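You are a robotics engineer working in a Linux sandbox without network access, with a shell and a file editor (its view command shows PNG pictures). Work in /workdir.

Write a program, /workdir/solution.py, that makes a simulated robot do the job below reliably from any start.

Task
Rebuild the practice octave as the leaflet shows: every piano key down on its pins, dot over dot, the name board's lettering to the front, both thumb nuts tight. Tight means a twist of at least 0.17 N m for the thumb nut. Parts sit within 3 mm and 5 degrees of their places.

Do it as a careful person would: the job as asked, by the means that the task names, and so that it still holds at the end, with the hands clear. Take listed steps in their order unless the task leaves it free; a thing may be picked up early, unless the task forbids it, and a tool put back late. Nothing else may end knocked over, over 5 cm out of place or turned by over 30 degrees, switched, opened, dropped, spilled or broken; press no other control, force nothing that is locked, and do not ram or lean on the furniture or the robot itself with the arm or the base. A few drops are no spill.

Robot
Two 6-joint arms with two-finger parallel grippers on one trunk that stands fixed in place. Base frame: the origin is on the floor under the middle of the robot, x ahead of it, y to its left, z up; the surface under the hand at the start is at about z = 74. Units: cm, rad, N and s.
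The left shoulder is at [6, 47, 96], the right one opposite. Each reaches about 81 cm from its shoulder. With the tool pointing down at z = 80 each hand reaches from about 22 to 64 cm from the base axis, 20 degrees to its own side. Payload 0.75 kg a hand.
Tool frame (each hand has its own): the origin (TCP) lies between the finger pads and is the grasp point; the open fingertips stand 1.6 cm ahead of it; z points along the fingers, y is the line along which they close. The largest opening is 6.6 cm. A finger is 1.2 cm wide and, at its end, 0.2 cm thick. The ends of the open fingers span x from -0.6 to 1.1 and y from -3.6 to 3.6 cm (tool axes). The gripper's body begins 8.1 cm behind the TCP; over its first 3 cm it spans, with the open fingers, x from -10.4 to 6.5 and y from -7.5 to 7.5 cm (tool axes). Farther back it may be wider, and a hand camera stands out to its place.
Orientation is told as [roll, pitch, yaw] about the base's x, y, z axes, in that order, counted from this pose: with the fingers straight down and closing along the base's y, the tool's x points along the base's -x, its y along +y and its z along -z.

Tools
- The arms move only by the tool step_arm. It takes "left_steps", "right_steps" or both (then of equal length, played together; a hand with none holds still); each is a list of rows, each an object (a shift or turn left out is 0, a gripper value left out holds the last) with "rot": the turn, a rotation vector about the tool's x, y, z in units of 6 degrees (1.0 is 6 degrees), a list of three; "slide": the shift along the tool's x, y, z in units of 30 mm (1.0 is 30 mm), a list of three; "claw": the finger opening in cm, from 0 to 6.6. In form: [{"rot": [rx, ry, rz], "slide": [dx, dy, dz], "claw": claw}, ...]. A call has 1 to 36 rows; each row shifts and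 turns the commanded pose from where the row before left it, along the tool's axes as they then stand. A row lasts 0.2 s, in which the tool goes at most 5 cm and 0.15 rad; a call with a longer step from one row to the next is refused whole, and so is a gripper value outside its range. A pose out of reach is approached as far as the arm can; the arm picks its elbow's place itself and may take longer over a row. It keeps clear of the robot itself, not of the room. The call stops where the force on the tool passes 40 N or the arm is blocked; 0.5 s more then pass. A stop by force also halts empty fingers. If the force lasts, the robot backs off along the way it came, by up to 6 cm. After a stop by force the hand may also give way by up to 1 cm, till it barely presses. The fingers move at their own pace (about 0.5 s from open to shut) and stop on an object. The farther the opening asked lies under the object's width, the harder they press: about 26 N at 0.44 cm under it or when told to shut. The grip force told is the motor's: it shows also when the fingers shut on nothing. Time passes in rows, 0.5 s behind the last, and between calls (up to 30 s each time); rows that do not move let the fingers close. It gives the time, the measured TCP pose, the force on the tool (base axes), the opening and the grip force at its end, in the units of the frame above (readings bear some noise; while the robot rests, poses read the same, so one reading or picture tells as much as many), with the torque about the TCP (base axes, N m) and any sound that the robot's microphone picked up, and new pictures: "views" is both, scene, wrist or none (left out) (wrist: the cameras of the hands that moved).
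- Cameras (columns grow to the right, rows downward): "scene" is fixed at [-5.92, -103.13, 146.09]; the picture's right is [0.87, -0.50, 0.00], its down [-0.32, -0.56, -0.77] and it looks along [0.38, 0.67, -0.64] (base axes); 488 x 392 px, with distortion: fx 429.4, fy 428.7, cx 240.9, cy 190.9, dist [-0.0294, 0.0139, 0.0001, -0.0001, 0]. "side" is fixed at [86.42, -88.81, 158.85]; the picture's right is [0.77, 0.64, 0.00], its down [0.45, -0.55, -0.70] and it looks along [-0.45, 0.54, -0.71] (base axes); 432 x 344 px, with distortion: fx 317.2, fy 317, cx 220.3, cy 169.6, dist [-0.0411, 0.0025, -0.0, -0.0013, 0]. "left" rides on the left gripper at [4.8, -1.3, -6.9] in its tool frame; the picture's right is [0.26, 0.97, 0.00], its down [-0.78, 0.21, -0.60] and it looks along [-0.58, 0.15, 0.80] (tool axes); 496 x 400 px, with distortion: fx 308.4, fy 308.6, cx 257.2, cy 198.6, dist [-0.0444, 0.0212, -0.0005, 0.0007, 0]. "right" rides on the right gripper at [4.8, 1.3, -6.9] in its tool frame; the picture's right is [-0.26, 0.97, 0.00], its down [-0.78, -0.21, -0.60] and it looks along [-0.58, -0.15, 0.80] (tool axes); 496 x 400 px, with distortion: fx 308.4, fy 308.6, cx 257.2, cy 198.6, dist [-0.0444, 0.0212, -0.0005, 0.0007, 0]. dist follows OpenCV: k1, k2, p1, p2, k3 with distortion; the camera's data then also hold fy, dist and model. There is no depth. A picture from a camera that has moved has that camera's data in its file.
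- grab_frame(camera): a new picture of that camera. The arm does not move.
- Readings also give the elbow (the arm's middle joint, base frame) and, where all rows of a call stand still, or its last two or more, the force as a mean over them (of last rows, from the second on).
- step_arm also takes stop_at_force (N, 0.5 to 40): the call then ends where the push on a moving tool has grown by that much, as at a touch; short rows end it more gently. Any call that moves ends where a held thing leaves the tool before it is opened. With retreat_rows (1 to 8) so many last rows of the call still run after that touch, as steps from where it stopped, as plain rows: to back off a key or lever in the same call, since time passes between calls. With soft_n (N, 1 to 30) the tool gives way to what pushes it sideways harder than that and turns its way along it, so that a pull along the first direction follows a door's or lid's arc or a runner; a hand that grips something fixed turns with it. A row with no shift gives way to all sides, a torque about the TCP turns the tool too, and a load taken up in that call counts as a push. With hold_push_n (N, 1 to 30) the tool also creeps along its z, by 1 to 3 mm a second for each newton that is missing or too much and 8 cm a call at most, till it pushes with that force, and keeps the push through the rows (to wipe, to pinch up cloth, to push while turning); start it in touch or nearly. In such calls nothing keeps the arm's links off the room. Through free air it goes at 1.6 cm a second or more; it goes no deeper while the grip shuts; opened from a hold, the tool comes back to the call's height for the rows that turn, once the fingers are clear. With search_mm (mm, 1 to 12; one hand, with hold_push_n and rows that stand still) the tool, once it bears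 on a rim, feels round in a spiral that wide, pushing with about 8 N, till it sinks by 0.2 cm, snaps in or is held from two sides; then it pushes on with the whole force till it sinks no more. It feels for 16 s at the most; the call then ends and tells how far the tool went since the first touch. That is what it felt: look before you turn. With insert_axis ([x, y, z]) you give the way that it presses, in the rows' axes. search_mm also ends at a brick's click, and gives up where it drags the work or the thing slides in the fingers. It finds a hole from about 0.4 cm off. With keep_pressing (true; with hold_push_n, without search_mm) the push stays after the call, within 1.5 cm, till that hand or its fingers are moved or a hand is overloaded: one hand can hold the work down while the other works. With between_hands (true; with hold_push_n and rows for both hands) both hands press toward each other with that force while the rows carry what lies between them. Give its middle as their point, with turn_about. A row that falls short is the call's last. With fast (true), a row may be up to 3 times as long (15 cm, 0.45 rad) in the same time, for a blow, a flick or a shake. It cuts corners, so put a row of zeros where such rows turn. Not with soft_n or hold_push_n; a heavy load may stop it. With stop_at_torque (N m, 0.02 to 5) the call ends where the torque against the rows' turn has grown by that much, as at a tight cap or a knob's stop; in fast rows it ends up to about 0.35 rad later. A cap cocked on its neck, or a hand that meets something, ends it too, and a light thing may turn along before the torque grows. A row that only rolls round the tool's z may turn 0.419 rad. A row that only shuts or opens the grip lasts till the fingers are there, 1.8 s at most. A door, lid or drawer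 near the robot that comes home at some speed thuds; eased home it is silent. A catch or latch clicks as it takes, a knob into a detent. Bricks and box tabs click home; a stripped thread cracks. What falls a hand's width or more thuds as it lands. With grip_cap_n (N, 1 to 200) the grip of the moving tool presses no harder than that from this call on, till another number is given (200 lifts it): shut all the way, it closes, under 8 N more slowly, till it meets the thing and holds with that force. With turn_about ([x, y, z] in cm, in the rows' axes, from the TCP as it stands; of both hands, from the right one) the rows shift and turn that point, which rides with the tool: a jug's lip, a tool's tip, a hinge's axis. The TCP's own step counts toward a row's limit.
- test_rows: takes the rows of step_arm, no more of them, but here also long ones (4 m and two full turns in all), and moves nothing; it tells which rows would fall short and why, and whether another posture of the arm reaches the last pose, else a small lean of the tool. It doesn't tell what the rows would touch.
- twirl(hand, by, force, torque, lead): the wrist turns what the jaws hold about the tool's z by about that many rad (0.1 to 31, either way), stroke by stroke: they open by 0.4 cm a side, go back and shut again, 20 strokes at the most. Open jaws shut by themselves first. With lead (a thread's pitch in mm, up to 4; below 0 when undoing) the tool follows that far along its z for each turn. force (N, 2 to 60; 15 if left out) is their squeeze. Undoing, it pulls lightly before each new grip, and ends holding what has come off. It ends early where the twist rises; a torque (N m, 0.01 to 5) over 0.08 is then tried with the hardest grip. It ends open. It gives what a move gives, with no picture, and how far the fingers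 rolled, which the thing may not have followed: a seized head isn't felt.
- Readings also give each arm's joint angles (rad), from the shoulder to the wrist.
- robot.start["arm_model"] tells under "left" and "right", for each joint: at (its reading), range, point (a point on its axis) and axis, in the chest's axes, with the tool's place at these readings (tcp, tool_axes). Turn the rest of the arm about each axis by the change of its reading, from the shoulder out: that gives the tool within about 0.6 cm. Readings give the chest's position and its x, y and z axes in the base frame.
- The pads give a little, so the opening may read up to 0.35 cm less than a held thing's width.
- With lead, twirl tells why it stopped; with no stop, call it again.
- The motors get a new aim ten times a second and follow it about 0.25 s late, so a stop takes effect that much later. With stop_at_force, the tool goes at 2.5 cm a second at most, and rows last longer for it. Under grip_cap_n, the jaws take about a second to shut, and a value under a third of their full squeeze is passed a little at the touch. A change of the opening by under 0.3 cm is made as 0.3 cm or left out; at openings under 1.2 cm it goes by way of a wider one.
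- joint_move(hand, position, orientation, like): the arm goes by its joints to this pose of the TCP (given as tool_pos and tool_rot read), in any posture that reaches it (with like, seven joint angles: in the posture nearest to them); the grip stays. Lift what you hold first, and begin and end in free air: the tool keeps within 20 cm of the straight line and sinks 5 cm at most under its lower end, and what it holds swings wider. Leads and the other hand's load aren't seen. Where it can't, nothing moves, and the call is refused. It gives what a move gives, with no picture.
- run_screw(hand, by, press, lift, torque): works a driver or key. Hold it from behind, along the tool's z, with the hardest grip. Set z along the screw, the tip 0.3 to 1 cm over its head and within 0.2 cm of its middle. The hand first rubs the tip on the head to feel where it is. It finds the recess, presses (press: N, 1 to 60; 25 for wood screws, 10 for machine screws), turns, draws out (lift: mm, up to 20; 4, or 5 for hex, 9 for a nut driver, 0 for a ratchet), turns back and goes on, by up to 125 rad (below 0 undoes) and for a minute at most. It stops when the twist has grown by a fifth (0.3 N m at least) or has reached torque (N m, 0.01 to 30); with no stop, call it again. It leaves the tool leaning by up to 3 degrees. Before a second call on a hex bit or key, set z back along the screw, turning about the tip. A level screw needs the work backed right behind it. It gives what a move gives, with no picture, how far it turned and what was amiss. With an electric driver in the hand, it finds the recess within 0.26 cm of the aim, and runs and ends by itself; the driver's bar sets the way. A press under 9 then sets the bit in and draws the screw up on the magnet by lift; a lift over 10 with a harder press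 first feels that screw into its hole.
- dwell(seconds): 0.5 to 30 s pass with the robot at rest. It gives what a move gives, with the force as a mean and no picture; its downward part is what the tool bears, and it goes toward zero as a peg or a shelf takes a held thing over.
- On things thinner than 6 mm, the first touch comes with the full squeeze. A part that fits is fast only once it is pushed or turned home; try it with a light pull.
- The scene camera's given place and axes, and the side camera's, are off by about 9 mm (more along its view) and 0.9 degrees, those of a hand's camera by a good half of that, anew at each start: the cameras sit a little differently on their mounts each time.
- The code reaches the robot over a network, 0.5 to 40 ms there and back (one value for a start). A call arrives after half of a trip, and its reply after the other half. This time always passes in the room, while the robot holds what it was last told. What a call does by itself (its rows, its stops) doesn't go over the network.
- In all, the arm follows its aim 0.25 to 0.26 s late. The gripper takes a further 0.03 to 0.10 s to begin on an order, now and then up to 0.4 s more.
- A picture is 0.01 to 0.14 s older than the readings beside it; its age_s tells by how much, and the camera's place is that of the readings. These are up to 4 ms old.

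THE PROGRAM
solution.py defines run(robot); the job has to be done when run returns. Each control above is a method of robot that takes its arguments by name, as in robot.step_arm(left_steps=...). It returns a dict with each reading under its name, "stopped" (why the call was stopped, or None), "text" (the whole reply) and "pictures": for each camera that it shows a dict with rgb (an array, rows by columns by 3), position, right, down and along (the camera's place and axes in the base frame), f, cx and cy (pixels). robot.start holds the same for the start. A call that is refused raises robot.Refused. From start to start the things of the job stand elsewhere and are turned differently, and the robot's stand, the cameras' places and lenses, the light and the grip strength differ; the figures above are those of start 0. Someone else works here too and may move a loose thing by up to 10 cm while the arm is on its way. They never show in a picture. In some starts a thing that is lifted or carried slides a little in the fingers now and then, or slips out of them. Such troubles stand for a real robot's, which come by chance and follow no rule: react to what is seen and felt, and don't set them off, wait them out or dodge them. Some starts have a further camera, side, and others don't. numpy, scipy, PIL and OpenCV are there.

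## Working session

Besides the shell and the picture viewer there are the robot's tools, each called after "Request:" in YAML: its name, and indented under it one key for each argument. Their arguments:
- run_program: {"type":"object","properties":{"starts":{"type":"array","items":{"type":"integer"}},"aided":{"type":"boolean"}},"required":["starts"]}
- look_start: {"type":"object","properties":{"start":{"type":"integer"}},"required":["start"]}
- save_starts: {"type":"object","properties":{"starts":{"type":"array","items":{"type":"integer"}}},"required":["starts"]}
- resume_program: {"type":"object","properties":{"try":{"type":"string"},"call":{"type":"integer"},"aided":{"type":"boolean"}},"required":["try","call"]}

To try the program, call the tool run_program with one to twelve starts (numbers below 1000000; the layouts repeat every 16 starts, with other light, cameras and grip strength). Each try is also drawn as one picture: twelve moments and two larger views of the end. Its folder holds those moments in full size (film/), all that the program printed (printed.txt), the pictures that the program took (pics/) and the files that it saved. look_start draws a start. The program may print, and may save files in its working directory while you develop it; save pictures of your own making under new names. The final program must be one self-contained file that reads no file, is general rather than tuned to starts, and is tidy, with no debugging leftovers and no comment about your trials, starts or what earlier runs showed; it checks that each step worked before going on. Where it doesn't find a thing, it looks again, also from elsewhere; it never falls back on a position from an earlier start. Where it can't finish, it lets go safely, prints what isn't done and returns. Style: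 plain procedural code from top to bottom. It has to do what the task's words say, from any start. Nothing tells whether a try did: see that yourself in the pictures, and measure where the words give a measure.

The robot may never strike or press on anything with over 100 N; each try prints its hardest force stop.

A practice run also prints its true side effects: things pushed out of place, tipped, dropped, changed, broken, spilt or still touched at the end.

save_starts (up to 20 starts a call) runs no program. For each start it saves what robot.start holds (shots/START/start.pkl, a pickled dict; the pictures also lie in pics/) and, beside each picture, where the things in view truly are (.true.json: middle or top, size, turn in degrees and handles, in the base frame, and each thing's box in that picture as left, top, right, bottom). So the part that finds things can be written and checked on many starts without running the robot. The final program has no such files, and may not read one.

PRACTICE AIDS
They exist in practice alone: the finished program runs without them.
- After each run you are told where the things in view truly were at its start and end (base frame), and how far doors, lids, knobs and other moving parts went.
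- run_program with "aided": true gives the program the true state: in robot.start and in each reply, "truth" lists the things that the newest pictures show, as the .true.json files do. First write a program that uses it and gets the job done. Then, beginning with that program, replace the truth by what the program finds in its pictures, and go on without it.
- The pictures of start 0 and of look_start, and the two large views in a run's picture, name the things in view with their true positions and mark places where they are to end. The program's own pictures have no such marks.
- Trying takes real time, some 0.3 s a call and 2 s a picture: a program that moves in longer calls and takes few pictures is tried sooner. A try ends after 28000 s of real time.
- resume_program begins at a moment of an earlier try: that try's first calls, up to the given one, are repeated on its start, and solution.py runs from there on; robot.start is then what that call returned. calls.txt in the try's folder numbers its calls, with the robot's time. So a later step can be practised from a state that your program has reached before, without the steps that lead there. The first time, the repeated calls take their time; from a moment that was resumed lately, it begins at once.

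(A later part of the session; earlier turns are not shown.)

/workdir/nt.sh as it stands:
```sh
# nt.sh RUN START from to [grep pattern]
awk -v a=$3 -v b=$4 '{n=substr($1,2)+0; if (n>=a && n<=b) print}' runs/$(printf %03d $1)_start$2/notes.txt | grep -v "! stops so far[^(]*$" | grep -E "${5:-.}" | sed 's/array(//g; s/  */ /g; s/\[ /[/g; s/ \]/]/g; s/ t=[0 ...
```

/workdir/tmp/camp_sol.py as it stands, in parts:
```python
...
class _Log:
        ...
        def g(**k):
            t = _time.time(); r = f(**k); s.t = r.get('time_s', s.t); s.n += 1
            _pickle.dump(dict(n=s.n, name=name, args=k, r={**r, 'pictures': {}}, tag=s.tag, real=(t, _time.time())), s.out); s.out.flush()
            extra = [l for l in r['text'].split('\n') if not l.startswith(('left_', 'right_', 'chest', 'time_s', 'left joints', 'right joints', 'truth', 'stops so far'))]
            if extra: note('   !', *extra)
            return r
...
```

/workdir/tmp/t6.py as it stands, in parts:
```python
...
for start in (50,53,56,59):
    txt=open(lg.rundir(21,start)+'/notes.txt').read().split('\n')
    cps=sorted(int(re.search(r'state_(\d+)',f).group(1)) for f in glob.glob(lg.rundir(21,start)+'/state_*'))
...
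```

```bash
cd /workdir && sed -n 1,193p src/b_parts.py | cut -c1-170
```

```text
# ---------------------------------------------------------------- the octave: x to the back, y to the left, z up

TABLE = 74.0
SHELF, SHELF_UNDERSIDE, SHELF_EDGE = 83.3, 77.3, 18.3
SHADE = 0.13  # the lowest edge of a thing is lost in its own shadow
BOARD = 1.7
KEY_BED = BOARD + 1.15
BALANCE_X = 15.2
WHITE_KEYS = {"red": 0.49, "orange": 0.0, "yellow": -0.49, "green": 0.49, "teal": 0.165, "blue": -0.165,
              "purple": -0.49, "pink": 0.0}  # dot colour: how far the tail lies off the head's middle
KEY_PITCH = 2.35
WHITE_YS = (3.5 - np.arange(8)) * KEY_PITCH
BLACK_YS = (7.285, 4.465, 0.335, -2.35, -5.037)
SIDE_Y = 10.74
STUD_X, STUD_FOOT, STUD_TOP = 21.0, BOARD + 3.9, BOARD + 6.03


def frame_solids():
    solids = [box((-1.37, 26.5), (-11.89, 11.89), (SHADE, BOARD), "board"),
              box((14.75, 15.65), (-9.33, 9.33), (BOARD, KEY_BED), "board"),
              box((23.25, 25.55), (-9.42, 9.42), (BOARD, BOARD + 1.03), "board"),
              box((23.27, 25.53), (-9.4, 9.4), (BOARD + 1.03, BOARD + 1.05), "felt")]
    for (colour, tail), y in zip(WHITE_KEYS.items(), WHITE_YS):
        solids.append(rod(1.0, y, 0.8, (BOARD - 0.02, BOARD + 0.005), colour, 16))
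    fronts = [(3.0, y, 0.7, y + tail) for tail, y in zip(WHITE_KEYS.values(), WHITE_YS)]
    for x, y, felt, tail_y in fronts + [(6.8, y, 0.6, y) for y in BLACK_YS]:
        solids += [rod(x, y, felt, (BOARD, BOARD + 0.08), "felt", 16),
                   rod(x, y, 0.17, (BOARD + 0.08, BOARD + 1.45), "steel"),
                   rod(BALANCE_X, tail_y, 0.177, (KEY_BED, BOARD + 3.75), "steel")]
    for side in (1, -1):
        post = (side * 9.57, side * 11.91)
        solids += [rod(x, side * SIDE_Y, 0.3, (BOARD, BOARD + 0.91), "board") for x in (2.8, 9.8)]
        solids += [rod(-0.8, side * 8.0, 0.2, (BOARD, BOARD + 0.65), "steel"),
                   box((12.13, 14.27), post, (BOARD, BOARD + 3.2), "mahogany"),
                   box((12.13, 12.61), post, (BOARD + 3.2, BOARD + 5.78), "mahogany"),
                   box((13.79, 14.27), post, (BOARD + 3.2, BOARD + 5.78), "mahogany"),
                   box((12.61, 13.79), (side * 11.22, post[1]), (BOARD + 3.2, BOARD + 5.78), "mahogany"),
                   box((19.82, 22.17), post, (BOARD, STUD_FOOT), "mahogany"),
                   rod(STUD_X, side * SIDE_Y, 0.27, (STUD_FOOT, STUD_TOP), "brass")]
    return solids


def mark(x, y, radius, z, paint):
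    return rod(x, y, radius, (z - 0.02, z + 0.005), paint, 16 if radius > 0.5 else 12)


def slot(x, y, z):
    return solid(mark(0, 0, 0.22, z, "hole").points * [1.33, 0.98, 1] + [x, y, 0], "hole")


def white_key_solids(colour):
    y = WHITE_KEYS[colour]
    head = (-1.12, 1.12)
    tail = head if colour == "pink" else (y - 0.635, y + 0.635)
    return [box((-13, -8.48), head, (SHADE, 1.79), "wood"), box((-8.48, 13), tail, (SHADE, 1.79), "wood"),
            box((-13, -8.48), head, (1.79, 1.8), "white"), box((-8.48, -0.21), tail, (1.79, 1.8), "white"),
            mark(-11.17, 0, 0.79, 1.8, colour), slot(BALANCE_X - 13, y, 1.79)]


def black_key_solids():
    sides = (-0.62, 0.62)
    cap = [(x, y, 1.8) for x in (-10.63, -2.85) for y in (-0.58, 0.58)]
    cap += [(x, y, 2.95) for x in (-10.09, -2.86) for y in (-0.505, 0.505)]
    return [box((-10.65, -2.85), sides, (SHADE, 0.83), "wood"), box((-2.85, 10.62), sides, (SHADE, 1.79), "wood"),
            box((-10.65, -2.85), sides, (0.83, 1.8), "black"), solid(cap, "black"), slot(-0.15, 0, 1.79)]


def cheek_solids():
    profile = ((-5.95, SHADE), (5.95, SHADE), (5.95, 4.4), (-2.97, 4.4), (-5.95, 2.98))
    return [solid([(x, y, z) for x, z in profile for y in (-1.185, 1.185)], "mahogany")]


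def bar_solids(length, width, height, paint):
    return [box((-length / 2, length / 2), (-width / 2, width / 2), (SHADE, height), paint)]


def name_board_solids():
    return bar_solids(22.25, 1.0, 3.4, "black") + [box((-11.1, 11.1), (-0.47, 0.47), (SHADE - 0.01, SHADE), "crimson", False)]


def rail_solids():
    return bar_solids(23.8, 1.75, 1.2, "board") + [mark(x, 0, 0.34, 1.2, "hole") for x in (SIDE_Y, -SIDE_Y)]


def nut_solids():
    return [rod(0, 0, 1.235, (0.47, 1.45), "brass", 16), rod(0, 0, 0.68, (0, 0.47), "brass", 16),
            mark(0, 0, 0.32, 1.45, "hole"), mark(0, 0, 0.32, 0.015, "hole")]


def handling(width, depth, grips, spare_grips, heights):
    """How a kind of part is handled.

    It is held so deep, for its fitting at one of the grips along it. Over its place it clears the frame at the
    first height, clears its pins at the second and is let go at the third, or higher by no more than the fourth.
    """
    return dict(zip(("clear", "entry", "drop", "leeway"), heights), width=width, depth=depth, grips=grips, spare_grips=spare_grips)


KEYS, BARS = ("white", "wide", "black"), ("strip", "name", "rail")
KINDS = {
    "white": handling(1.27, 1.05, (4.5,), (2.5, 0.5, 6.5, -2.0, -5.0, 9.0, -10.0), (5.2, 3.3, 1.25, 0.45)),
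    "wide": handling(2.22, 1.05, (4.5,), (2.5, 0.5, 6.5, -2.0, -5.0, 9.0, -10.0), (5.2, 3.3, 1.25, 0.45)),
    "black": handling(1.24, 1.05, (2.1,), (0.5, 4.0, -4.5, 7.0, -7.5), (4.2, 3.3, 1.25, 0.45)),
    "cheek": handling(2.37, 1.05, (0.0, 2.0), (-1.5, -2.7, 3.5, 4.8), (6.3, 1.5, 0.1, 0.45)),
    "strip": handling(1.1, 0.75, (0.0,), (-4.0, 4.0, -7.0, 7.0), (3.8, 1.9, 0.2, 0.38)),
    "name": handling(1.0, 1.4, (0.0,), (-4.0, 4.0, -6.0, 6.0), (3.6, 2.95, 0.2, 0.45)),
    "rail": handling(1.75, 0.85, (0.0,), (-4.0, 4.0), (3.4, 2.6, 0.15, 0.45)),
    "nut": handling(2.47, 1.05, (0.0,), (), (2.2, 1.4, 0.55, 0.2)),
    "handle": handling(0.9, 0.8, (0.0,), (-2.5, 2.5, -5.0, 5.0), (0, 0, 0, 0)),
}


def make_part(name, kind, solids, place=None, tail=0.0):
    """A part has its origin in the middle of its underside; place is where it belongs on the frame, its base once fitted."""
    return Record(name=name, kind=kind, solids=solids, form=shape(solids), place=place, tail=tail, swing=0.0, pose=None,
                  last_seen=None, sought=False, unmoved=False, askew=False, holder=None, base=None, done=False, **KINDS.get(kind, {}))


def lose(part):
    part.pose, part.last_seen, part.sought, part.base, part.done = None, part.pose, False, None, False


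@functools.lru_cache(4000)
def section(part, along):
    """The middle, the width and the height of a part at a place along it."""
    corners = part.form.corners
    corners = corners[(corners[..., 0].min(1) < along) & (corners[..., 0].max(1) > along)]
    low, high = corners.min((0, 1)), corners.max((0, 1))
    return (along, (low[1] + high[1]) / 2, high[2] / 2), high[1] - low[1], high[2]


@functools.lru_cache
def part_points(part):
    """Points along the edges of a part."""
    if part.kind == "nut":
        return np.vstack(part.form.corners[:2, ::2]) * [0.99, 0.99, 1]
    sections = [section(part, along) for along in np.linspace(-0.99, 0.99, int(2 * part.form.high[0]) + 1) * part.form.high[0]]
    return np.array([np.add(middle, (0, y * width, z * height)) for middle, width, height in sections
                     for y in (-0.5, 0.5) for z in (-0.5, 0.5)])


def turned_over(part, vector):
    """A turn about the part's middle."""
    middle = pose((0, part.tail, section(part, 0.0)[2] / 2))
    return middle @ pose(matrix=turn(vector)) @ inverse(middle)


def tilted(part, side, pitch):
    """The pose of a part over the origin, turned about its length by so many quarters, with its lowest point at zero."""
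    a = pose(matrix=turn(Y * pitch)) @ turned_over(part, -X * side * np.pi / 2)
    return shifted(a, -Z * apply(a, part_points(part))[:, 2].min())


def resting(part, side):
    """The same, pitched as it comes to rest on a level top."""
    poses = (tilted(part, side, pitch) for pitch in np.arange(-6, 7) / 100)
    return min(poses, key=lambda a: apply(a, section(part, 0.0)[0])[2])


def sides_up(part, steepness=0.45):
    """The sides from which a hand can come at the part as it lies."""
    return [side for side in range(4) if part.pose[2, :3] @ turn(X * side * np.pi / 2) @ Z > steepness]


def nut_lie(a):
    """The pose of a nut spun about its axis till its x axis is level, and by how many quarters it is turned over about that."""
    tilt = np.arccos(np.clip(a[2, 2], -1, 1))
    return pose(a[:3, 3], turn(Z * np.arctan2(-a[0, 2], a[1, 2])) @ turn(-X * tilt)), tilt / (np.pi / 2)


def make_platform():
    """The top of the robot's own stand, which serves as a shelf between the hands."""
    platform = make_part("platform", "fixed", [box((-20, SHELF_EDGE), (-59, 59), (SHELF_UNDERSIDE, SHELF), "shelf", False)])
    platform.pose = np.eye(4)
    return platform


def make_parts():
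    """The parts in the leaflet's order."""
    across = np.pi / 2
    parts = [make_part(colour + " key", "wide" if colour == "pink" else "white", white_key_solids(colour),
                       flat_pose(13.0, y, KEY_BED, 0), WHITE_KEYS[colour]) for colour, y in zip(WHITE_KEYS, WHITE_YS)]
    for left, key in zip(parts, parts[1:]):
        key.swing = 0.01 * (left.tail - key.tail > -0.3)
    parts += [make_part("black key", "black", black_key_solids(), flat_pose(15.35, y, KEY_BED, 0)) for y in BLACK_YS]
    parts += [make_part("cheek block", "cheek", cheek_solids(), flat_pose(6.0, y, BOARD, 0)) for y in (SIDE_Y, -SIDE_Y)]
    parts += [make_part("front strip", "strip", bar_solids(23.85, 1.1, 2.2, "mahogany"), flat_pose(-0.8, 0, BOARD, across)),
              make_part("name board", "name", name_board_solids(), flat_pose(13.2, 0, BOARD + 3.2, across)),
              make_part("rail", "rail", rail_solids(), flat_pose(STUD_X, 0, STUD_FOOT, across))]
    parts += [make_part("thumb nut", "nut", nut_solids(), flat_pose(STUD_X, y, STUD_FOOT + 1.2, 0)) for y in (SIDE_Y, -SIDE_Y)]
    return parts
```

```bash
cd /workdir && tail -3 tmp/camp.txt; grep -v '^[0-9]*$' tmp/m1020.txt | uniq | cut -c1-160 | head -30; W=180 ./nt.sh 900 1020 0 9999 "SETBACK|sought|==|draw" | tail -32
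```

```text
1018 10 FAIL ne] calls 763 real 306 setbacks 12 ['Setback: the grip missed the front strip.', 'Not done: front strip, name board, rail, thumb nut, thumb nut.']
1019 11 ok   0)] calls 804 real 248 setbacks 2 
1020 12 FAIL ne] calls 886 real 649 setbacks 11 ['Setback: the front strip is not where it was.', 'Not done: front strip, name board, rail, thumb nut, thumb nut.']
{'drop': {21: 5, 23: 2}, 'put': {9: flat_pose(33.69,17.63,74,-0.152)}}
   <mock 491> DROP front strip [21.831 -1.456 79.881]
   <mock 491> front strip fell [-5.81   0.915 -5.331  0.112  1.569 -0.122] up [ 0. -1. -0.]
Setback: the front strip slipped out of the hand.
Setback: the front strip is not where it was.
Setback: the front strip is not in sight.
Setback: the front strip is not where it was.
   <mock 873> hit platform 0.79 -1.28
   <mock 874> hit platform 0.71 -1.57
   <mock 875> hit platform 3.95 -2.4
   <mock 876> hit platform 5.38 -0.78
   <mock 881> front strip fell [-110.243   32.329    4.511   -0.373    0.189   -0.623] up [-0. -1. -0.]
Setback: the front strip is not where it was.
Not done: front strip, name board, rail, thumb nut, thumb nut.
mock: placed 15 nuts [None, None] calls 886 real 649
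[600] == front strip left 9.27 -0.6 -0.7 True
[604] SETBACK the front strip is not where it was
[615] sought front strip True 0.36 [18.279 3.322 75.304 -0.034 -0.006 -1.719]
[641] sought front strip False 0.33 [18.298 3.359 74.344 -0.137 0.054 -1.709]
[651] sought front strip True 0.01 [23.816 -3.608 77.358 -0.278 -0.221 1.602]
[651] == front strip left 8.47 -0.6 -0.6 True
[653] SETBACK the front strip is not where it was
[664] sought front strip True 0.01 [22.768 -4.801 75.893 -0.13 0.013 1.666]
[690] sought front strip False 0.35 [18.2 0.948 76.701 0.008 0.172 -1.722]
[700] sought front strip True 0.03 [19.269 10.244 74.1 -0.021 0.031 -1.72]
[700] SETBACK the front strip is not in sight
[710] sought front strip True 0.04 [19.25 10.207 73.978 -0.026 0.028 -1.72]
[736] sought front strip False 0.32 [18.279 2.216 75.182 -0.022 0.193 -1.722]
[746] sought front strip True 0.02 [19.431 10.806 73.946 0.249 -0.295 -1.701]
[746] SETBACK the front strip is not in sight
[756] sought front strip True 0.02 [19.455 11.042 73.855 0.24 -0.279 -1.703]
[782] sought front strip False 0.31 [18.32 3.901 73.978 -0.095 0.094 -1.713]
[792] sought front strip True 0.37 [18.484 4.809 75.191 -0.025 -0. -1.72]
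[792] == front strip left 8.17 0.45 0.6 True
[794] SETBACK the front strip is not where it was
[805] sought front strip True 0.39 [18.284 3.639 74.92 0.007 0.023 1.422]
[805] == front strip left 6.75 0.45 0.6 False
[807] SETBACK the front strip is not where it was
[818] sought front strip True 0.01 [23.827 -3.693 77.349 -0.266 -0.221 1.604]
[844] sought front strip False 0.26 [18.641 3.062 77.726 0.271 -0.172 1.417]
[854] sought front strip True 0.42 [18.396 4.235 74.657 0.028 0.035 1.42]
[854] == front strip left 8.47 -0.6 -0.6 True
[856] SETBACK the front strip is not where it was
[867] sought front strip True 0.4 [18.379 4.225 74.902 0.049 0.075 -1.72]
[867] == front strip left 8.97 0.45 0.7 True
[882] == front strip left 0.0 0 0 False
[884] SETBACK the front strip is not where it was
```

```bash
cd /workdir && ls runs | tr '\n' ' ' | cut -c1-3000; echo; for d in runs/02[3-8]_start*; do grep -H "slipped out" $d/notes.txt 2>/dev/null | sed 's/runs\///; s/\/notes.txt//; s/SETBACK the//; s/slipped out of the hand//' ; done | tr '\n' ';' | cut -c1-3000
```

```text
002_start0 003_start0 004_start0 005_start0 006_start0 007_start0 007_start1 007_start2 007_start3 007_start4 007_start5 007_start6 007_start7 008_start10 008_start11 008_start12 008_start13 008_start14 008_start15 008_start8 008_start9 009_start3 011_start3 012_start11 012_start9 013_start11 013_start7 014_start11 015_start11 016_start11 017_start16 017_start17 017_start20 017_start21 017_start28 017_start29 017_start30 017_start31 018_start32 018_start33 018_start34 018_start35 018_start36 018_start37 018_start38 018_start39 019_start32 019_start33 019_start34 019_start35 019_start36 019_start37 019_start38 019_start39 020_start40 020_start41 020_start42 020_start44 020_start45 020_start46 021_start50 021_start53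 021_start56 021_start59 022_start72 022_start73 022_start74 022_start75 022_start76 022_start77 022_start78 022_start79 023_start74 024_start80 024_start81 024_start82 024_start83 024_start84 024_start85 024_start86 024_start87 025_start113 025_start129 025_start94 025_start97 026_start100 026_start98 027_start88 027_start89 027_start90 027_start91 027_start92 027_start93 027_start95 027_start96 028_start101 028_start102 028_start103 028_start109 028_start110 028_start112 028_start145 028_start99 900_start1 900_start101 900_start1017 900_start1018 900_start102 900_start1020 900_start1021 900_start103 900_start104 900_start2 900_start3 900_start4 900_start5 900_start6 

024_start83:[473 t=838]  cheek block ;027_start88:[62 t=144]  red key ;027_start88:[247 t=462]  blue key ;027_start88:[342 t=654]  purple key ;027_start88:[786 t=1463]  thumb nut ;027_start88:[961 t=1874]  thumb nut ;027_start90:[237 t=439]  purple key ;027_start90:[594 t=1100]  name board ;027_start91:[48 t=112]  red key ;027_start91:[618 t=1151]  name board ;027_start93:[150 t=304]  orange key ;027_start95:[280 t=525]  pink key ;027_start96:[435 t=765]  cheek block ;028_start101:[334 t=649]  black key ;028_start101:[475 t=933]  black key ;028_start101:[508 t=1014]  black key ;028_start102:[506 t=936]  cheek block ;028_start109:[121 t=242]  orange key ;028_start110:[260 t=494]  purple key ;028_start110:[485 t=904]  black key ;028_start110:[505 t=952]  black key ;028_start112:[420 t=747]  black key ;028_start112:[537 t=963]  front strip ;028_start112:[586 t=1082]  name board ;028_start112:[643 t=1207]  name board ;028_start99:[281 t=499]  pink key ;
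```

```bash
cd /workdir && cat src/h_room.py | cut -c1-170
```

```text
# ---------------------------------------------------------------- room for the hands

LEAFLET_LEAN = 0.25


def lattice(first, second, counts):
    """Points that fill the solid between two rectangles, each given as (xs, ys, z)."""
    u, v, w = (share.ravel() for share in np.meshgrid(*(np.linspace(0, 1, count) for count in counts)))
    ends = [np.c_[xs[0] + u * (xs[1] - xs[0]), ys[0] + v * (ys[1] - ys[0]), np.full(len(u), z)] for xs, ys, z in (first, second)]
    return ends[0] + w[:, None] * (ends[1] - ends[0])


def block(xs, ys, zs, counts):
    return lattice((xs, ys, zs[0]), (xs, ys, zs[1]), counts)


FINGER_POINTS = np.vstack([lattice(((-0.2, 0.8), (0, 0.16), 1.63), ((-1.35, 1.43), (0.32, 1.6), -1.55), (5, 2, 8)),
                           lattice(((-1.5, 1.5), (0.36, 1.8), -2.0), ((-2.5, 2.1), (0.6, 3.0), -4.4), (5, 3, 4)),
                           block((-3.2, 3.25), (0.55, 3.1), (-5.2, -7.5), (5, 2, 2))])
BODY_POINTS = np.vstack([block((-2.5, 2.5), (-7.5, 7.5), (-8, -11), (3, 9, 2)), block((-10.4, -4), (-2.2, 2.2), (-8, -12), (4, 3, 2)),
                         block((3, 6.5), (-2.6, 2.6), (-6, -9), (3, 3, 2)), block((-3, 3), (-3, 3), (-13, -22), (2, 2, 4))])
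HAND_BALLS = np.array([(0, 0, -0.5, 2.5), (0, 3.5, -5, 3.5), (0, -3.5, -5, 3.5), (0, 5, -9.5, 3.2), (0, -5, -9.5, 3.2),
                       (-7.5, 0, -10, 3.6), (4, 0, -7.5, 3.2), (0, 0, -11, 4.5), (0, 0, -16, 4.5)])


def hand_points(opening):
    finger = FINGER_POINTS + Y * opening / 2
    return np.vstack([finger, finger * [1, -1, 1], BODY_POINTS])


def clearance(bench, points, ignored=()):
    """About how far the points are from the nearest thing; below zero inside one."""
    least = 3.0
    for thing in bench.things:
        if thing.pose is not None and thing not in ignored:
            own = apply(inverse(thing.pose), points)
            own = own[((own > thing.form.low - least) & (own < thing.form.high + least)).all(1)]
            if len(own):
                corners = thing.form.corners
                close = ((corners.max(1) > own.min(0) - least) & (corners.min(1) < own.max(0) + least)).all(1)
                planes = thing.form.planes[close]
                least = (planes[..., :3] @ own.T + planes[..., 3:]).max(1).min(initial=least)
    upright = points - LEAFLET_LEAN * (points[:, 2:] - TABLE) * X
    return min(least, bench.backdrop[cells_at(upright)].min() - 0.5)


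def map_table(bench, shots):
    """Notes which map cells are table, and how far each is from the large things behind the parts, such as the leaflet."""
    table = make_maps(shots, [(TABLE, "table")], bench.things)[0] > 0.45
    bench.worktop = cv2.morphologyEx(table.astype(np.uint8), cv2.MORPH_CLOSE, np.ones((15, 15)))
    large = cv2.morphologyEx((~table & (MAP_XS > 57)[:, None]).astype(np.uint8), cv2.MORPH_OPEN, np.ones((35, 35)))
    bench.backdrop = cv2.distanceTransform(1 - large, cv2.DIST_L2, 5) * CELL


def arm_balls(arm, a):
    """Middles and radii of balls that together hold the arm when its tool has the pose a."""
    q = joints_for(arm, a)[0]
    elbow = arm.shoulder + UPPER_ARM * turn(Z * q[0]) @ turn(Y * (q[1] + ELBOW_LEAN)) @ Z
    forearm = np.linspace(elbow, apply(a, -Z * HAND), 7)
    return np.vstack([apply(a, HAND_BALLS[:, :3]), forearm]), np.r_[HAND_BALLS[:, 3], [4.5] * 7]


def arm_gap(bench, arm, a):
    """How near the arm comes to the other one when its tool has the pose a."""
    other = other_arm(bench, arm)
    fixed, radii = arm_balls(other, other.pose)
    return (np.linalg.norm(arm_balls(arm, a)[0][:, None] - fixed, axis=2) - radii - radii[:, None]).min()


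def room_at(bench, arm, poses, opening):
    """The room that the hand and what it holds have in each of these poses."""
    points = hand_points(opening)
    if arm.held:
        points = np.vstack([points, apply(arm.held.grip, part_points(arm.held))])
    return np.array([min(arm_gap(bench, arm, a) - 1.5, clearance(bench, apply(a, points), [arm.held])) for a in poses])


def drawn_in(arm, a, spare=0.4):
    """The pose, moved toward the shoulder as far as the reach requires."""
    wrist = wrists(arm, a[None])[0]
    level = np.sqrt(max((REACH - spare) ** 2 - wrist[2] ** 2, 1))
    return shifted(a, -wrist * [1, 1, 0] * max(1 - level / norm(wrist[:2]), 0))


def ways_to(arm, target):
    """Lists of stations from where the hand is to the target, the low and short ones first."""
    hub = arm.shoulder + [28, -arm.sign * 18, 0]
    for aside in (0 * X, 3 * X, -3 * X, 3 * Y, -3 * Y):
        start = drawn_in(arm, shifted(arm.pose, aside), 0.1)
        for height, by_hub in ((0, False), (84, False), (87, False), (90, False), (94, False), (92, True), (100, True)):
            ends = [drawn_in(arm, shifted(a, Z * max(height - a[2, 3], 0))) for a in (start, target)]
            middle = route(arm, ends)
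            middle = pose((*hub[:2], height), middle[len(middle) // 2][:3, :3])
            stations = ((start, aside.any()), (ends[0], height > start[2, 3]), (middle, by_hub), (ends[1], height > target[2, 3]))
            yield [a for a, needed in stations if needed] + [target]


def travel(bench, arm, target, claw=None):
    """Takes the hand to a pose above the work, on the lowest way that leaves it room, and a load more room."""
    arm.trim = np.eye(4)
    read_arms(bench, bench.reply)
    ends, best = np.array([arm.pose, target]), (-np.inf, -np.inf, None)
    opening = arm.opening if claw is None else max(claw, arm.opening)
    at_ends = room_at(bench, arm, ends, opening)
    for number, stations in enumerate(ways_to(arm, target)):
        if best[1] >= 0 or (number == 7 and best[0] >= 0):
            break
        path = route(arm, [arm.pose, *stations], 0.5)
        if spare_reach(arm, path, 0.13).min() > -0.6:
            room, away = room_at(bench, arm, path, opening), np.linalg.norm(path[:, None, :2, 3] - ends[:, :2, 3], axis=2)
            wanted = np.minimum((at_ends - 0.1 * np.abs(at_ends) - 0.1 + 0.25 * away).min(1), 2.5 if arm.held else 1.2)
            lack = min((room - np.minimum(wanted, 0.3)).min(), 0)
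            best = max(best, (lack, (room - wanted).min(), stations), key=lambda item: item[:2])
    if best[0] < 0:
        raise Setback("there is no free way for the hand")
    if not move(bench, arm, *best[2], claw=claw):
        raise Setback("the hand met something on its way")


def make_way(bench, arm):
    """Parks the other arm at its own side."""
    other = other_arm(bench, arm)
    rest = hand_pose((30, other.sign * 52, 99), -other.sign * 0.2)
    if norm(other.pose[:3, 3] - rest[:3, 3]) > 12:
        travel(bench, other, rest)


def snap(bench, arm):
    play(bench, arm, [{}], views="wrist")
    return take_shot(bench, arm)


def trim_by(bench, shot):
    """Corrects the arm's pose by what was learnt from its newest shot."""
    shot.arm.trim = camera_pose(shot) @ inverse(camera_pose(shot) @ inverse(twist(shot.slack)))
    read_arms(bench, bench.reply)
    bench.shot = shot


def look(bench, arm, spreads, slack=CAMERA_SPREAD):
    """Takes a picture and fits the camera and the things named in spreads to it."""
    shot = snap(bench, arm)
    matches = refine([shot], bench.things, spreads, MEDIUM, slack=slack)
    trim_by(bench, shot)
    return matches


def behind_shelf(point, eye):
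    """Whether the shelf's edge hides a point before it, or nearly, from an eye above the shelf."""
    return eye[0] < SHELF_EDGE < point[0] and np.interp(SHELF_EDGE, (eye[0], point[0]), (eye[2], point[2] - 2)) < SHELF


def viewpoint(bench, arm, point, yaw, distance=22.0, slant=0.35):
    """A tool pose within reach from which the camera sees the point: as near as may be to this heading and slant."""
    sight = arm.mount[:3, :3] @ np.array([0, -0.17, 1]) / np.hypot(0.17, 1)
    choices = []
    for turned, tilt, farther in itertools.product((0, 0.4, -0.4, 0.8, -0.8, 1.3, -1.3), (0, 0.2, 0.4, 0.6), (0, 5, 10, 16)):
        a = hand_pose((0, 0, 0), yaw + turned, 0.45 - slant - tilt)
        a[:3, 3] = point - a[:3, :3] @ (arm.mount[:3, 3] + sight * (distance + farther))
        choices.append((abs(turned) + 2 * tilt + farther / 12 + 1.5 * behind_shelf(point, apply(a, arm.mount[:3, 3])), a))
    for cost, a in sorted(choices, key=lambda choice: choice[0]):
        if spare_reach(arm, a)[0] > 0.5 and a[2, 3] > 82 and room_at(bench, arm, [a], 6.6)[0] > 2:
            return a
    return None


def view(bench, arm, point, yaw, **wishes):
    """A list with one shot of the point, or with none where it cannot be seen."""
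    a = viewpoint(bench, arm, point, yaw, **wishes)
    if a is None:
        return []
    make_way(bench, arm)
    travel(bench, arm, a, claw=None if arm.held else 6.6)
    return [snap(bench, arm)]


def heading(arm, point):
    return np.arctan2(point[1] - arm.shoulder[1], point[0] - arm.shoulder[0])


def nearest_arm(bench, point):
    return min(bench.arms, key=lambda arm: norm(point - arm.shoulder))
```

```bash
cd /workdir && cat > tmp/slips.py <<'E'
import glob,re
for f in sorted(glob.glob('runs/0[12][0-9]_start*/notes.txt')):
    L=open(f).read().split('\n'); g=None; last=[]
    for i,l in enumerate(L):
        m=re.match(r'\[(\d+) t=(\d+)\] (.*)',l)
        if not m: continue
        n,t,s=int(m[1]),int(m[2]),m[3]
        if s.startswith('gripped'): g=(n,t); last=[]
        elif 'slipped out' in s and g:
            nxt=next((x for x in L[i:] if 'sought' in x),'')
            print(f[5:-10],s[12:26],'calls',n-g[0],'s',t-g[1],[x for x in last if x not in('!',)][-3:],re.sub(' +',' ',nxt[nxt.find('[',3):])[:24])
        else: last.append(s.split()[0])
E
python tmp/slips.py
```

```text
019_start33 pink key slipp calls 3 s 6 ['inspect'] 
019_start34 pink key slipp calls 1 s 2 [] 
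019_start36 black key slip calls 1 s 2 [] 
019_start37 black key slip calls 1 s 2 [] 
020_start46 name board sli calls 1 s 2 [] 
021_start53 cheek block sl calls 1 s 3 [] 
021_start56 green key slip calls 1 s 2 [] 
022_start72 yellow key sli calls 3 s 5 ['inspect'] [ 39.103 -47.744 74.004 
022_start72 black key slip calls 1 s 1 [] [ 37.266 -32.221 74.003 
022_start72 name board sli calls 1 s 1 [] [35.9 2.007 74.399 -0.05
022_start72 thumb nut slip calls 102 s 240 ['tight', 'nut', 'turned'] [ 46.001 -22.523 78.907 
022_start74 thumb nut slip calls 1 s 2 [] [ 55.139 -41.533 75.203 
024_start83 cheek block sl calls 1 s 2 [] [35.358 2.832 74.033 0.0
027_start88 red key slippe calls 1 s 2 [] [ 40.453 -36.995 74.006 
027_start88 blue key slipp calls 3 s 5 ['inspect'] [ 35.381 -62.61 74.937 1
027_start88 purple key sli calls 3 s 6 ['inspect'] [ 37.313 -11.643 79.554 
027_start88 thumb nut slip calls 3 s 4 ['inspect'] [ 57.522 -35.418 75.504 
027_start88 thumb nut slip calls 1 s 1 [] [ 59.901 -41.456 74.015 
027_start90 purple key sli calls 1 s 1 [] [34.983 11.945 73.981 -0
027_start90 name board sli calls 1 s 2 [] [36.012 2.743 73.934 0.0
027_start91 red key slippe calls 3 s 5 ['inspect'] [ 39.341 -40.342 75.043 
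027_start91 name board sli calls 1 s 2 [] [39.08 3.852 74.561 1.61
027_start93 orange key sli calls 1 s 2 [] [40.221 26.851 74.004 -0
027_start95 pink key slipp calls 1 s 2 [] [ 32.471 -41.17 73.999 -
027_start96 cheek block sl calls 1 s 1 [] [ 55.23 -34.69 73.907 -0
028_start101 black key slip calls 3 s 5 ['inspect'] [45.558 33.703 74.649 -1
028_start101 black key slip calls 1 s 2 [] [ 47.904 -29.878 74.281 
028_start101 black key slip calls 1 s 1 [] [ 38.921 -36.647 74.684 
028_start102 cheek block sl calls 1 s 2 [] [ 66.834 -51.615 75.177 
028_start109 orange key sli calls 1 s 2 [] [40.26 27.378 73.998 0.0
028_start110 purple key sli calls 1 s 2 [] [38.49 2.998 73.957 -0.0
028_start110 black key slip calls 3 s 5 ['inspect'] [ 39.198 -45.287 74.749 
028_start110 black key slip calls 3 s 7 ['inspect', 'meeting'] [43.561 -5.031 78.82 0.1
028_start112 black key slip calls 3 s 5 ['inspect'] [ 36.332 -60.809 73.999 
028_start112 front strip sl calls 1 s 2 [] [36.202 1.09 74. 0.006 0
028_start112 name board sli calls 1 s 2 [] [54.934 3.36 74.743 -1.2
028_start112 name board sli calls 1 s 2 [] [38.892 -3.372 74.058 -0
028_start99 pink key slipp calls 1 s 1 [] [ 34.977 -40.682 74.004 
```

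```bash
cd /workdir && cat src/g_survey.py | sed -n 150,342p | cut -c1-170
```

```text
    return share


def near(bench, part, distance):
    outline = footprint(part.form, part.pose, distance)
    return [thing for thing in bench.things if thing is not part and thing.pose is not None
            and cv2.intersectConvexConvex(outline, footprint(thing.form, thing.pose))[0] > 0]


def locate(bench, shots):
    """Seeks the parts that stand upright on the table; a poor match counts only where there is no good one."""
    models = {part.kind: Record(**vars(part)) for part in bench.parts if part.pose is None}.values()
    results = search(shots, [stencil(model.form, pose(Z * TABLE)) for model in models], patch(*WORKTOP), ALL_YAWS, 14)
    hits = sorted(((*hit, model) for model, found in zip(models, results) for hit in found if hit[0] > 0.5), key=lambda hit: -hit[0])
    for least, (score, a, model) in itertools.product((0.4, 0.25), hits):
        kin = ("white", "wide") if model.kind in ("white", "wide") else (model.kind,)
        wanted = [part for part in bench.parts if part.pose is None and part.kind in kin]
        if not wanted or taken(bench, model, a):
            continue
        part = wanted[0]
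        if len(kin) > 1:
            probe = Record(**vars(model))
            share = settle(bench, shots, probe, a)
            name = dot_name(shots, [probe, *near(bench, probe, 10)], probe)
            named = [key for key in wanted if key.name == name]
            if not named:
                for key in wanted:
                    key.last_seen = probe.pose if key.last_seen is None and name is None and share > 0.25 else key.last_seen
                continue
            part = named[0]
            a = probe.pose @ pose(Y * (model.tail - part.tail))
        if settle(bench, shots, part, a) < least or taken(bench, part, part.pose):
            part.pose = None
        elif part.kind == "name":
            orient(bench, shots, part)


def orient(bench, shots, bar):
    """Of the four poses in which a bar has the same outline, takes the likeliest that agrees with its marks."""
    before, things = bar.pose if bar.last_seen is None else bar.last_seen, [bar, *near(bench, bar, 10)]
    front = lettered_side(shots, things, bar) if bar.kind == "name" else 0
    below = underside(shots, things, bar) if bar.kind in ("name", "strip") else 0
    if front is None:
        return lose(bar)
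    flips = [turned_over(bar, axis * np.pi) for axis in (0 * X, X, Y, Z)]
    alike = [bar.pose @ flip for flip in flips if front * flip[1, 1] >= 0 and below * flip[2, 2] >= 0]
    bar.pose = max(alike, key=lambda a: 2 * a[2, 2] + a[:3, 0] @ before[:3, 0])


# ---------------------------------------------------------------- finding a part that has fallen or been moved

ON_TABLE, ON_SHELF = ((0, TABLE),), ((0, SHELF),)  # pitch and level
ON_THINGS = (*itertools.product((0,), TABLE + np.array([1.7, 3.2, 4.7])), *itertools.product((0.12, -0.12, 0.24, -0.24), (TABLE, TABLE + 2.2)))
ANY_WAY = np.array([1.0, 1.0, 1.0, 0.25, 0.08, 0.08])
NUT_ANY_WAY = np.array([1.0, 1.0, 1.0, 0.25, 0.25, 1e-3])
SURE, LIKELY = 0.38, 0.25


def over_shelf(a):
    return a[0, 3] < SHELF_EDGE + 3 and a[2, 3] > SHELF - 1


def sides_of(part):
    """The sides on which a part can be told to lie; a nut also rests aslant, on its neck and its rim."""
    return {"strip": (0, 1), "rail": (0, 1), "nut": (0, 0.45, 1, 2)}.get(part.kind, range(4))


def colour_gain(shots, part, others):
    """By how much the colours where a part would show agree better with it than with its absence."""
    points = part_points(part)[::1 + 2 * int(part.form.high[0] > 8)]
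    middles = np.array([section(part, along)[0] for along in points[:, 0]])
    points = np.vstack([middles + 0.6 * (points - middles) * way for way in ((1, 1, 1), (1, 1, 0), (1, 0, 1))])
    gains = []
    for shot in shots:
        shown, bodies = bodies_in(shot, [part, *others])
        if part in shown:
            places = apply(bodies[0][1], points)
            flat = places[:, :2] / np.maximum(places[:, 2:], 0.1)
            tint = cv2.remap(tints(shot), *to_pixels(shot.picture, flat[None]), cv2.INTER_LINEAR)[0]
            present, absent = (cast(bodies[first:] + masks_in(shot), flat) for first in (0, 1))
            misses = [(tint - shaded(met, camera_pose(shot)[2, :3]) @ TINT_AXES.T) / (0.4, 0.09, 0.1) for met in (present, absent)]
            gain = np.subtract(*((1 + (miss ** 2).sum(1) / 3) ** -2 for miss in misses))
            gains += list(gain[colours_at(shot.picture, flat[None])[1][0] & (present.body == 0)])
    return sum(gains) / (len(gains) + 5)


def judge(bench, shots, part, a, schedule):
    """Fits a part near the pose a, free to tilt; gives how well it matches there, and the pose."""
    probe = Record(**{**vars(part), "pose": a})
    others, shots = near(bench, probe, 6), best_shots(shots, a[:3, 3], 4)
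    match = refine(shots, [probe, *others], {probe: NUT_ANY_WAY if part.kind == "nut" else ANY_WAY}, schedule, slack=None)[probe]
    spine = apply(probe.pose, [section(part, along)[0] for along in np.linspace(-0.9, 0.9, 13) * part.form.high[0]])
    sunk = clearance(bench, spine) < -0.3 or apply(probe.pose, part_points(part))[:, 2].min() < TABLE - 0.5
    borne = spine[6, 2] > SHELF if spine[6, 0] < SHELF_EDGE else bench.worktop[cells_at(spine[6])]
    colours = np.clip(4 * colour_gain(shots, probe, others), 0.1, 1)
    return (0.7 * match.overall + 0.3 * match.share) * colours * bool(borne and not sunk), probe.pose


def variants(part, a):
    """The part on the same line as in the pose a: on each of its sides, and either way round."""
    yaws = (0,) if part.kind in BARS else (0, np.pi)
    return [a @ turned_over(part, Z * yaw) @ turned_over(part, X * side * np.pi / 2) for yaw in yaws for side in sides_of(part)]


def round_patches(bench, shots, area):
    """Poses on top of the frame where a round patch of a nut's size stands out from what is round it."""
    places = np.argwhere(area & patch_round(bench.frame.pose @ pose(X * 12), 15)) * CELL + (MAP_XS[0], MAP_YS[0])
    if not len(places):
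        return []
    met = cast([(thing.form, pose((0, 0, 9000), DOWN) @ thing.pose) for thing in [bench.frame, *bench.parts]
                if thing is bench.frame or thing.base], places * [-1, 1] / (9000 - TABLE - 4))
    places = np.c_[places, np.where(met.body < 0, TABLE, 9000 - met.depth)]
    ring, contrast = np.array([(np.cos(angle), np.sin(angle)) for angle in np.arange(16) * np.pi / 8]), 0
    for shot in shots:
        middles = apply(inverse(camera_pose(shot)), places + Z * 0.8)[:, None]
        pixels = [to_pixels(shot.picture, (middles[..., :2] + radius * ring) / np.maximum(middles[..., 2:], 0.1)) for radius in (0.8, 1.6)]
        steps = np.subtract(*(cv2.remap(tints(shot), *where, cv2.INTER_LINEAR) for where in pixels)) / (0.2, 0.06, 0.08)
        contrast += np.minimum(np.abs(np.median(steps, axis=1)).sum(1), 2) * cv2.remap(open_pixels(shot), *pixels[1], 0).min(1)
    found = []
    while len(found) < 12:
        found.append(pose(places[contrast.argmax()]))
        contrast[np.linalg.norm(places - found[-1][:3, 3], axis=1) < 1.5] = 0
    return found


def best_pose(bench, shots, part, area):
    """Seeks one part whichever way it lies, on the table or on other things; gives how well it matches and the pose."""
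    tried, outlines = [(0.0, part.last_seen)], [footprint(thing.form, thing.pose) for thing in bench.things if thing.pose is not None]
    searches = [(ON_TABLE, uncovered(bench, outlines) > 0), (ON_THINGS, patch((SHELF_EDGE, np.inf), WORKTOP[1]) & (bench.worktop > 0))]
    if part.last_seen is not None and over_shelf(part.last_seen):
        searches.insert(0, (ON_SHELF, patch((0, SHELF_EDGE), WORKTOP[1])))
    for tilts, cells in searches:
        patterns = [stencil(part.form, shifted(tilted(part, side, pitch), Z * level)) for side in sides_of(part) for pitch, level in tilts]
        hits = sorted(sum(search(shots, patterns, area & cells, ALL_YAWS, 3, bench.things), []), key=lambda hit: -hit[0])
        seeds, lines = [], []
        for score, a in hits:
            line = apply(a, [(along * part.form.high[0], 0, part.form.high[2] / 2) for along in (1, -1)])
            if len(lines) < 7 and all(min(np.abs(line - other).max(), np.abs(line[::-1] - other).max()) > 1.3 for other in lines):
                lines.append(line)
                seeds += variants(part, a)
        if part.last_seen is not None:
            seeds += [part.last_seen, *near_place(bench, part)] * (tilts is ON_TABLE)
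        if part.kind == "nut" and tilts is ON_THINGS:
            seeds += [a @ tilted(part, side, 0) for a in round_patches(bench, shots, area) for side in (0, 1, 2)]
        rough = sorted((judge(bench, shots, part, a, WIDE[2:5]) for a in seeds), key=lambda item: -item[0])
        better = [judge(bench, shots, part, a @ pose(X * along), WIDE[3:]) for score, a in rough[:3]
                  for along in (0, 1.2, -1.2)[:1 if part.kind == "nut" else 3]]
        tried += [item for item in better if fits_name(bench, shots, part, item[1])]
        best = max(tried, key=lambda item: item[0])
        if best[0] > SURE and tilts is not ON_SHELF:
            again = [judge(bench, shots, part, a, WIDE[2:]) for a in variants(part, best[1])[1:]]
            return max([best, *again], key=lambda item: item[0])
    return best


def near_place(bench, part):
    """Poses in which the part would be in its place or hang over it."""
    return [bench.frame.pose @ part.place @ pose(Z * (height + abs(pitch) * part.form.high[0]), turn(Y * pitch))
            for height in (0, 1.5) for pitch in (0, 0.06, -0.06, 0.12, -0.12)]


def fits_name(bench, shots, part, a):
    """Whether nothing tells against this being the part: a white key must not show another's dot."""
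    probe = Record(**{**vars(part), "pose": a})
    return part.kind not in ("white", "wide") or dot_name(shots, [probe, *near(bench, probe, 10)], probe) in (part.name, None)


def lay(bench, shots, part, a):
    """Takes the pose a as the part's; one that leans on nothing or is nearly level is made to rest on the table or the shelf."""
    part.pose, middle, tried = a, section(part, 0.0)[0], []
    alone = clearance(bench, apply(a, part_points(part)), [part, bench.platform]) > 0.9
    alone, sides = alone and all(other.pose is not None for other in bench.parts), sides_up(part, 0.3)
    if part.kind == "nut":
        a, sides, alone = nut_lie(a)[0], sides_of(part), alone or apply(a, part_points(part))[:, 2].min() < TABLE + 0.55
    for side in sides:
        rest = resting(part, side)
        rest = flat_pose(0, 0, SHELF if over_shelf(a) else TABLE, yaw_of(a @ inverse(rest))) @ rest
        rest = shifted(rest, apply(a - rest, middle) * [1, 1, 0])
        if alone or np.abs(apply(rest - a, part_points(part))[:, 2]).max() < 0.55:
            tried.append((try_place(bench, shots, part, rest), part.pose))
    part.pose, part.askew = max(tried, key=lambda item: item[0], default=(0, a))[1], not tried


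def adopt(bench, shots, part, a):
    """Takes in that the part was found in the pose a; if that is its place, it counts as put on the frame."""
    lay(bench, shots, part, a)
    if part.kind in BARS:
        orient(bench, shots, part)
    if part.pose is None or part.pose[2, 2] < 0.95:
        return
    corners = apply(inverse(bench.frame.pose @ part.place) @ part.pose, part.form.corners)
    if (corners > part.form.low - 0.45).all() and (corners < part.form.high + 0.45 + Z * 0.5 * (part.kind == "nut")).all():
        part.base = bench.frame
```

```bash
cd /workdir && W=190 ./nt.sh 900 1018 515 612 | grep -v checkpoint | head -75
```

```text
[516] sight front strip left 0.85 0.22 147.0 [0.004 0.005 0. -0. 0. 0.001] [0.006 -0.005 0.002 0. 0. -0.]
[518] gripped 1.01 [-0.005 0.001 -0.004 -0. -0. -0.]
[520] inspect 0.81 0.0 101.0 0.61 32.0 [0. -0.005 0.002 0. 0. -0.] [0.009 -0.002 0.002 0.001 0.001 0.]
[521] SETBACK the front strip slipped out of the hand
[533] sought front strip True 0.84 [37.242 -2.999 79.642 -1.578 -0.92 1.449]
[533] == front strip left 0.0 0 0 False
[536] sight front strip left 0.79 0.67 125.0 [0.008 0.022 0.04 0.002 -0.009 0.006] [-0.007 0. 0.02 0. 0.001 0.]
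[538] sight front strip left 0.73 0.35 165.0 [-0.018 -0.1 0.103 0.007 -0.018 0.011] [-0.008 0.007 0.022 0. 0. 0.]
[540] gripped 1.97 [-0.004 0. -0.008 0. -0. -0.]
[542] inspect 0.63 0.34 145.0 0.81 713.0 [-0.002 -0.038 -0.057 -0.001 0. 0.005] [0.001 0.016 0.026 0.001 0. 0.]
[542] meeting left -0.26 0 7.3 0
[544] inspect 0.73 0.47 157.0 0.77 631.0 [-0.003 0.019 -0.021 0.007 0.001 -0.001] [-0.025 0.026 0.005 0.001 0.001 -0.]
[546] offered 0.81 0.72 87.0 [-0.172 0.023 -0.09 -0.007 -0.005 0.005]
[548] offered 0.82 0.8 167.0 [0.017 0. -0.014 -0.002 0.001 0.002]
[550] offered 0.84 0.82 260.0 [-0.01 -0.005 0.006 0. -0.001 -0.001]
[552] gripped 1.01 [-0.008 0.006 0.009 -0. -0.001 0.001]
[555] inspect 0.79 0.6 76.0 0.79 189.0 [-0. -0.002 0.005 0.001 -0. 0.001] [-0.001 0.028 0.016 0. -0. 0.]
[559] inspect 0.78 0.64 108.0 0.69 47.0 [-0.001 -0.002 0.002 0. 0. 0.] [-0.006 -0.017 -0.003 0. -0. -0.]
[562] set down [0.012 0.005 -0.006 0. 0. 0.] 0.0
[575] sought front strip True 0.87 [36.022 2.994 73.856 -0. -0. 0.]
[575] == front strip right 0.0 0 0 False
[578] sight front strip right 0.72 0.57 139.0 [0.15 0.006 0. 0. 0. 0.002] [-0.016 -0.011 0.026 0. -0. -0.]
[580] sight front strip right 0.73 0.5 181.0 [-0.001 0.024 -0. 0. 0. -0.001] [-0.021 0.021 -0.019 -0. -0. -0.]
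[582] gripped 1.01 [0.012 0.001 0.004 0. -0. 0.]
[584] inspect 0.8 0.39 117.0 0.74 94.0 [0. 0.008 -0.025 -0.001 -0.001 0.001] [0.009 -0.07 0.112 0.001 0.001 0.001]
[587] inspect 0.76 0.38 117.0 0.85 1077.0 [0. 0.002 -0.015 -0. -0.001 0.001] [0.008 -0.003 0.009 -0.001 -0.001 0.]
[588] helper 0.79 0.71 74.0 0.76 897.0 [0.153 0.001 -0.025 0. 0.002 -0.] [-0.03 0.011 -0.014 0.001 0.001 -0.]
[590] inspect 0.76 0.38 116.0 0.84 1062.0 [-0. 0.001 -0.032 -0.001 -0.001 0.001] [0. 0.015 0.005 -0. -0. 0.]
[591] helper 0.78 0.7 72.0 0.76 903.0 [0.002 -0.001 0.01 0. -0.001 -0.] [-0.03 0.008 -0.016 0.001 0.001 -0.001]
[593] inspect 0.82 0.38 117.0 0.86 1004.0 [-0. -0.001 -0.003 0.001 0.001 0.] [-0.002 0.01 0.013 0. -0. 0.001]
[595] inspect 0.8 0.38 113.0 0.82 1059.0 [-0.001 -0.001 0.034 0.001 0.003 0.] [-0.002 0.008 0.018 0. -0. 0.]
[595] hover [-0.024 0.012 1.933 -0.003 0.002 -0.] 0.0
[596] down [-0.011 0.013 0.898 -0. -0.001 -0.001] [0. 0. 0.]
[597] down [-0.012 0.011 0.205 -0. -0. 0.001] [0. 0. 0.]
[597] threaded [-0.012 0.011 0.205 -0. -0. 0.001] [0. 0. 0.]
[602] checked 0.85 0.83 175.0 [-0.004 -0.002 0.494 0.001 -0.001 0.002] [0.484 0.503] [25.169 -17.228 74. 0. -0. 0.002] [-0.012 0.018 0.003 0. 0. -0.]
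[602] SETBACK the front strip is not all the way down
[602] == front strip right 0.0 0 0 False
[604] sight front strip right 0.67 0.57 123.0 [-0.03 -0.025 0.01 0.002 -0. 0.003] [-0.039 0.003 0.005 -0. -0. -0.]
[606] sight front strip right 0.67 0.5 181.0 [0.034 0.115 -0.108 0.004 -0.006 -0.002] [-0.039 -0.004 0.012 -0. -0. -0.]
[608] gripped 1.53 [-0.012 0.015 -0.001 0.001 -0. 0.]
[609] SETBACK the grip missed the front strip
```

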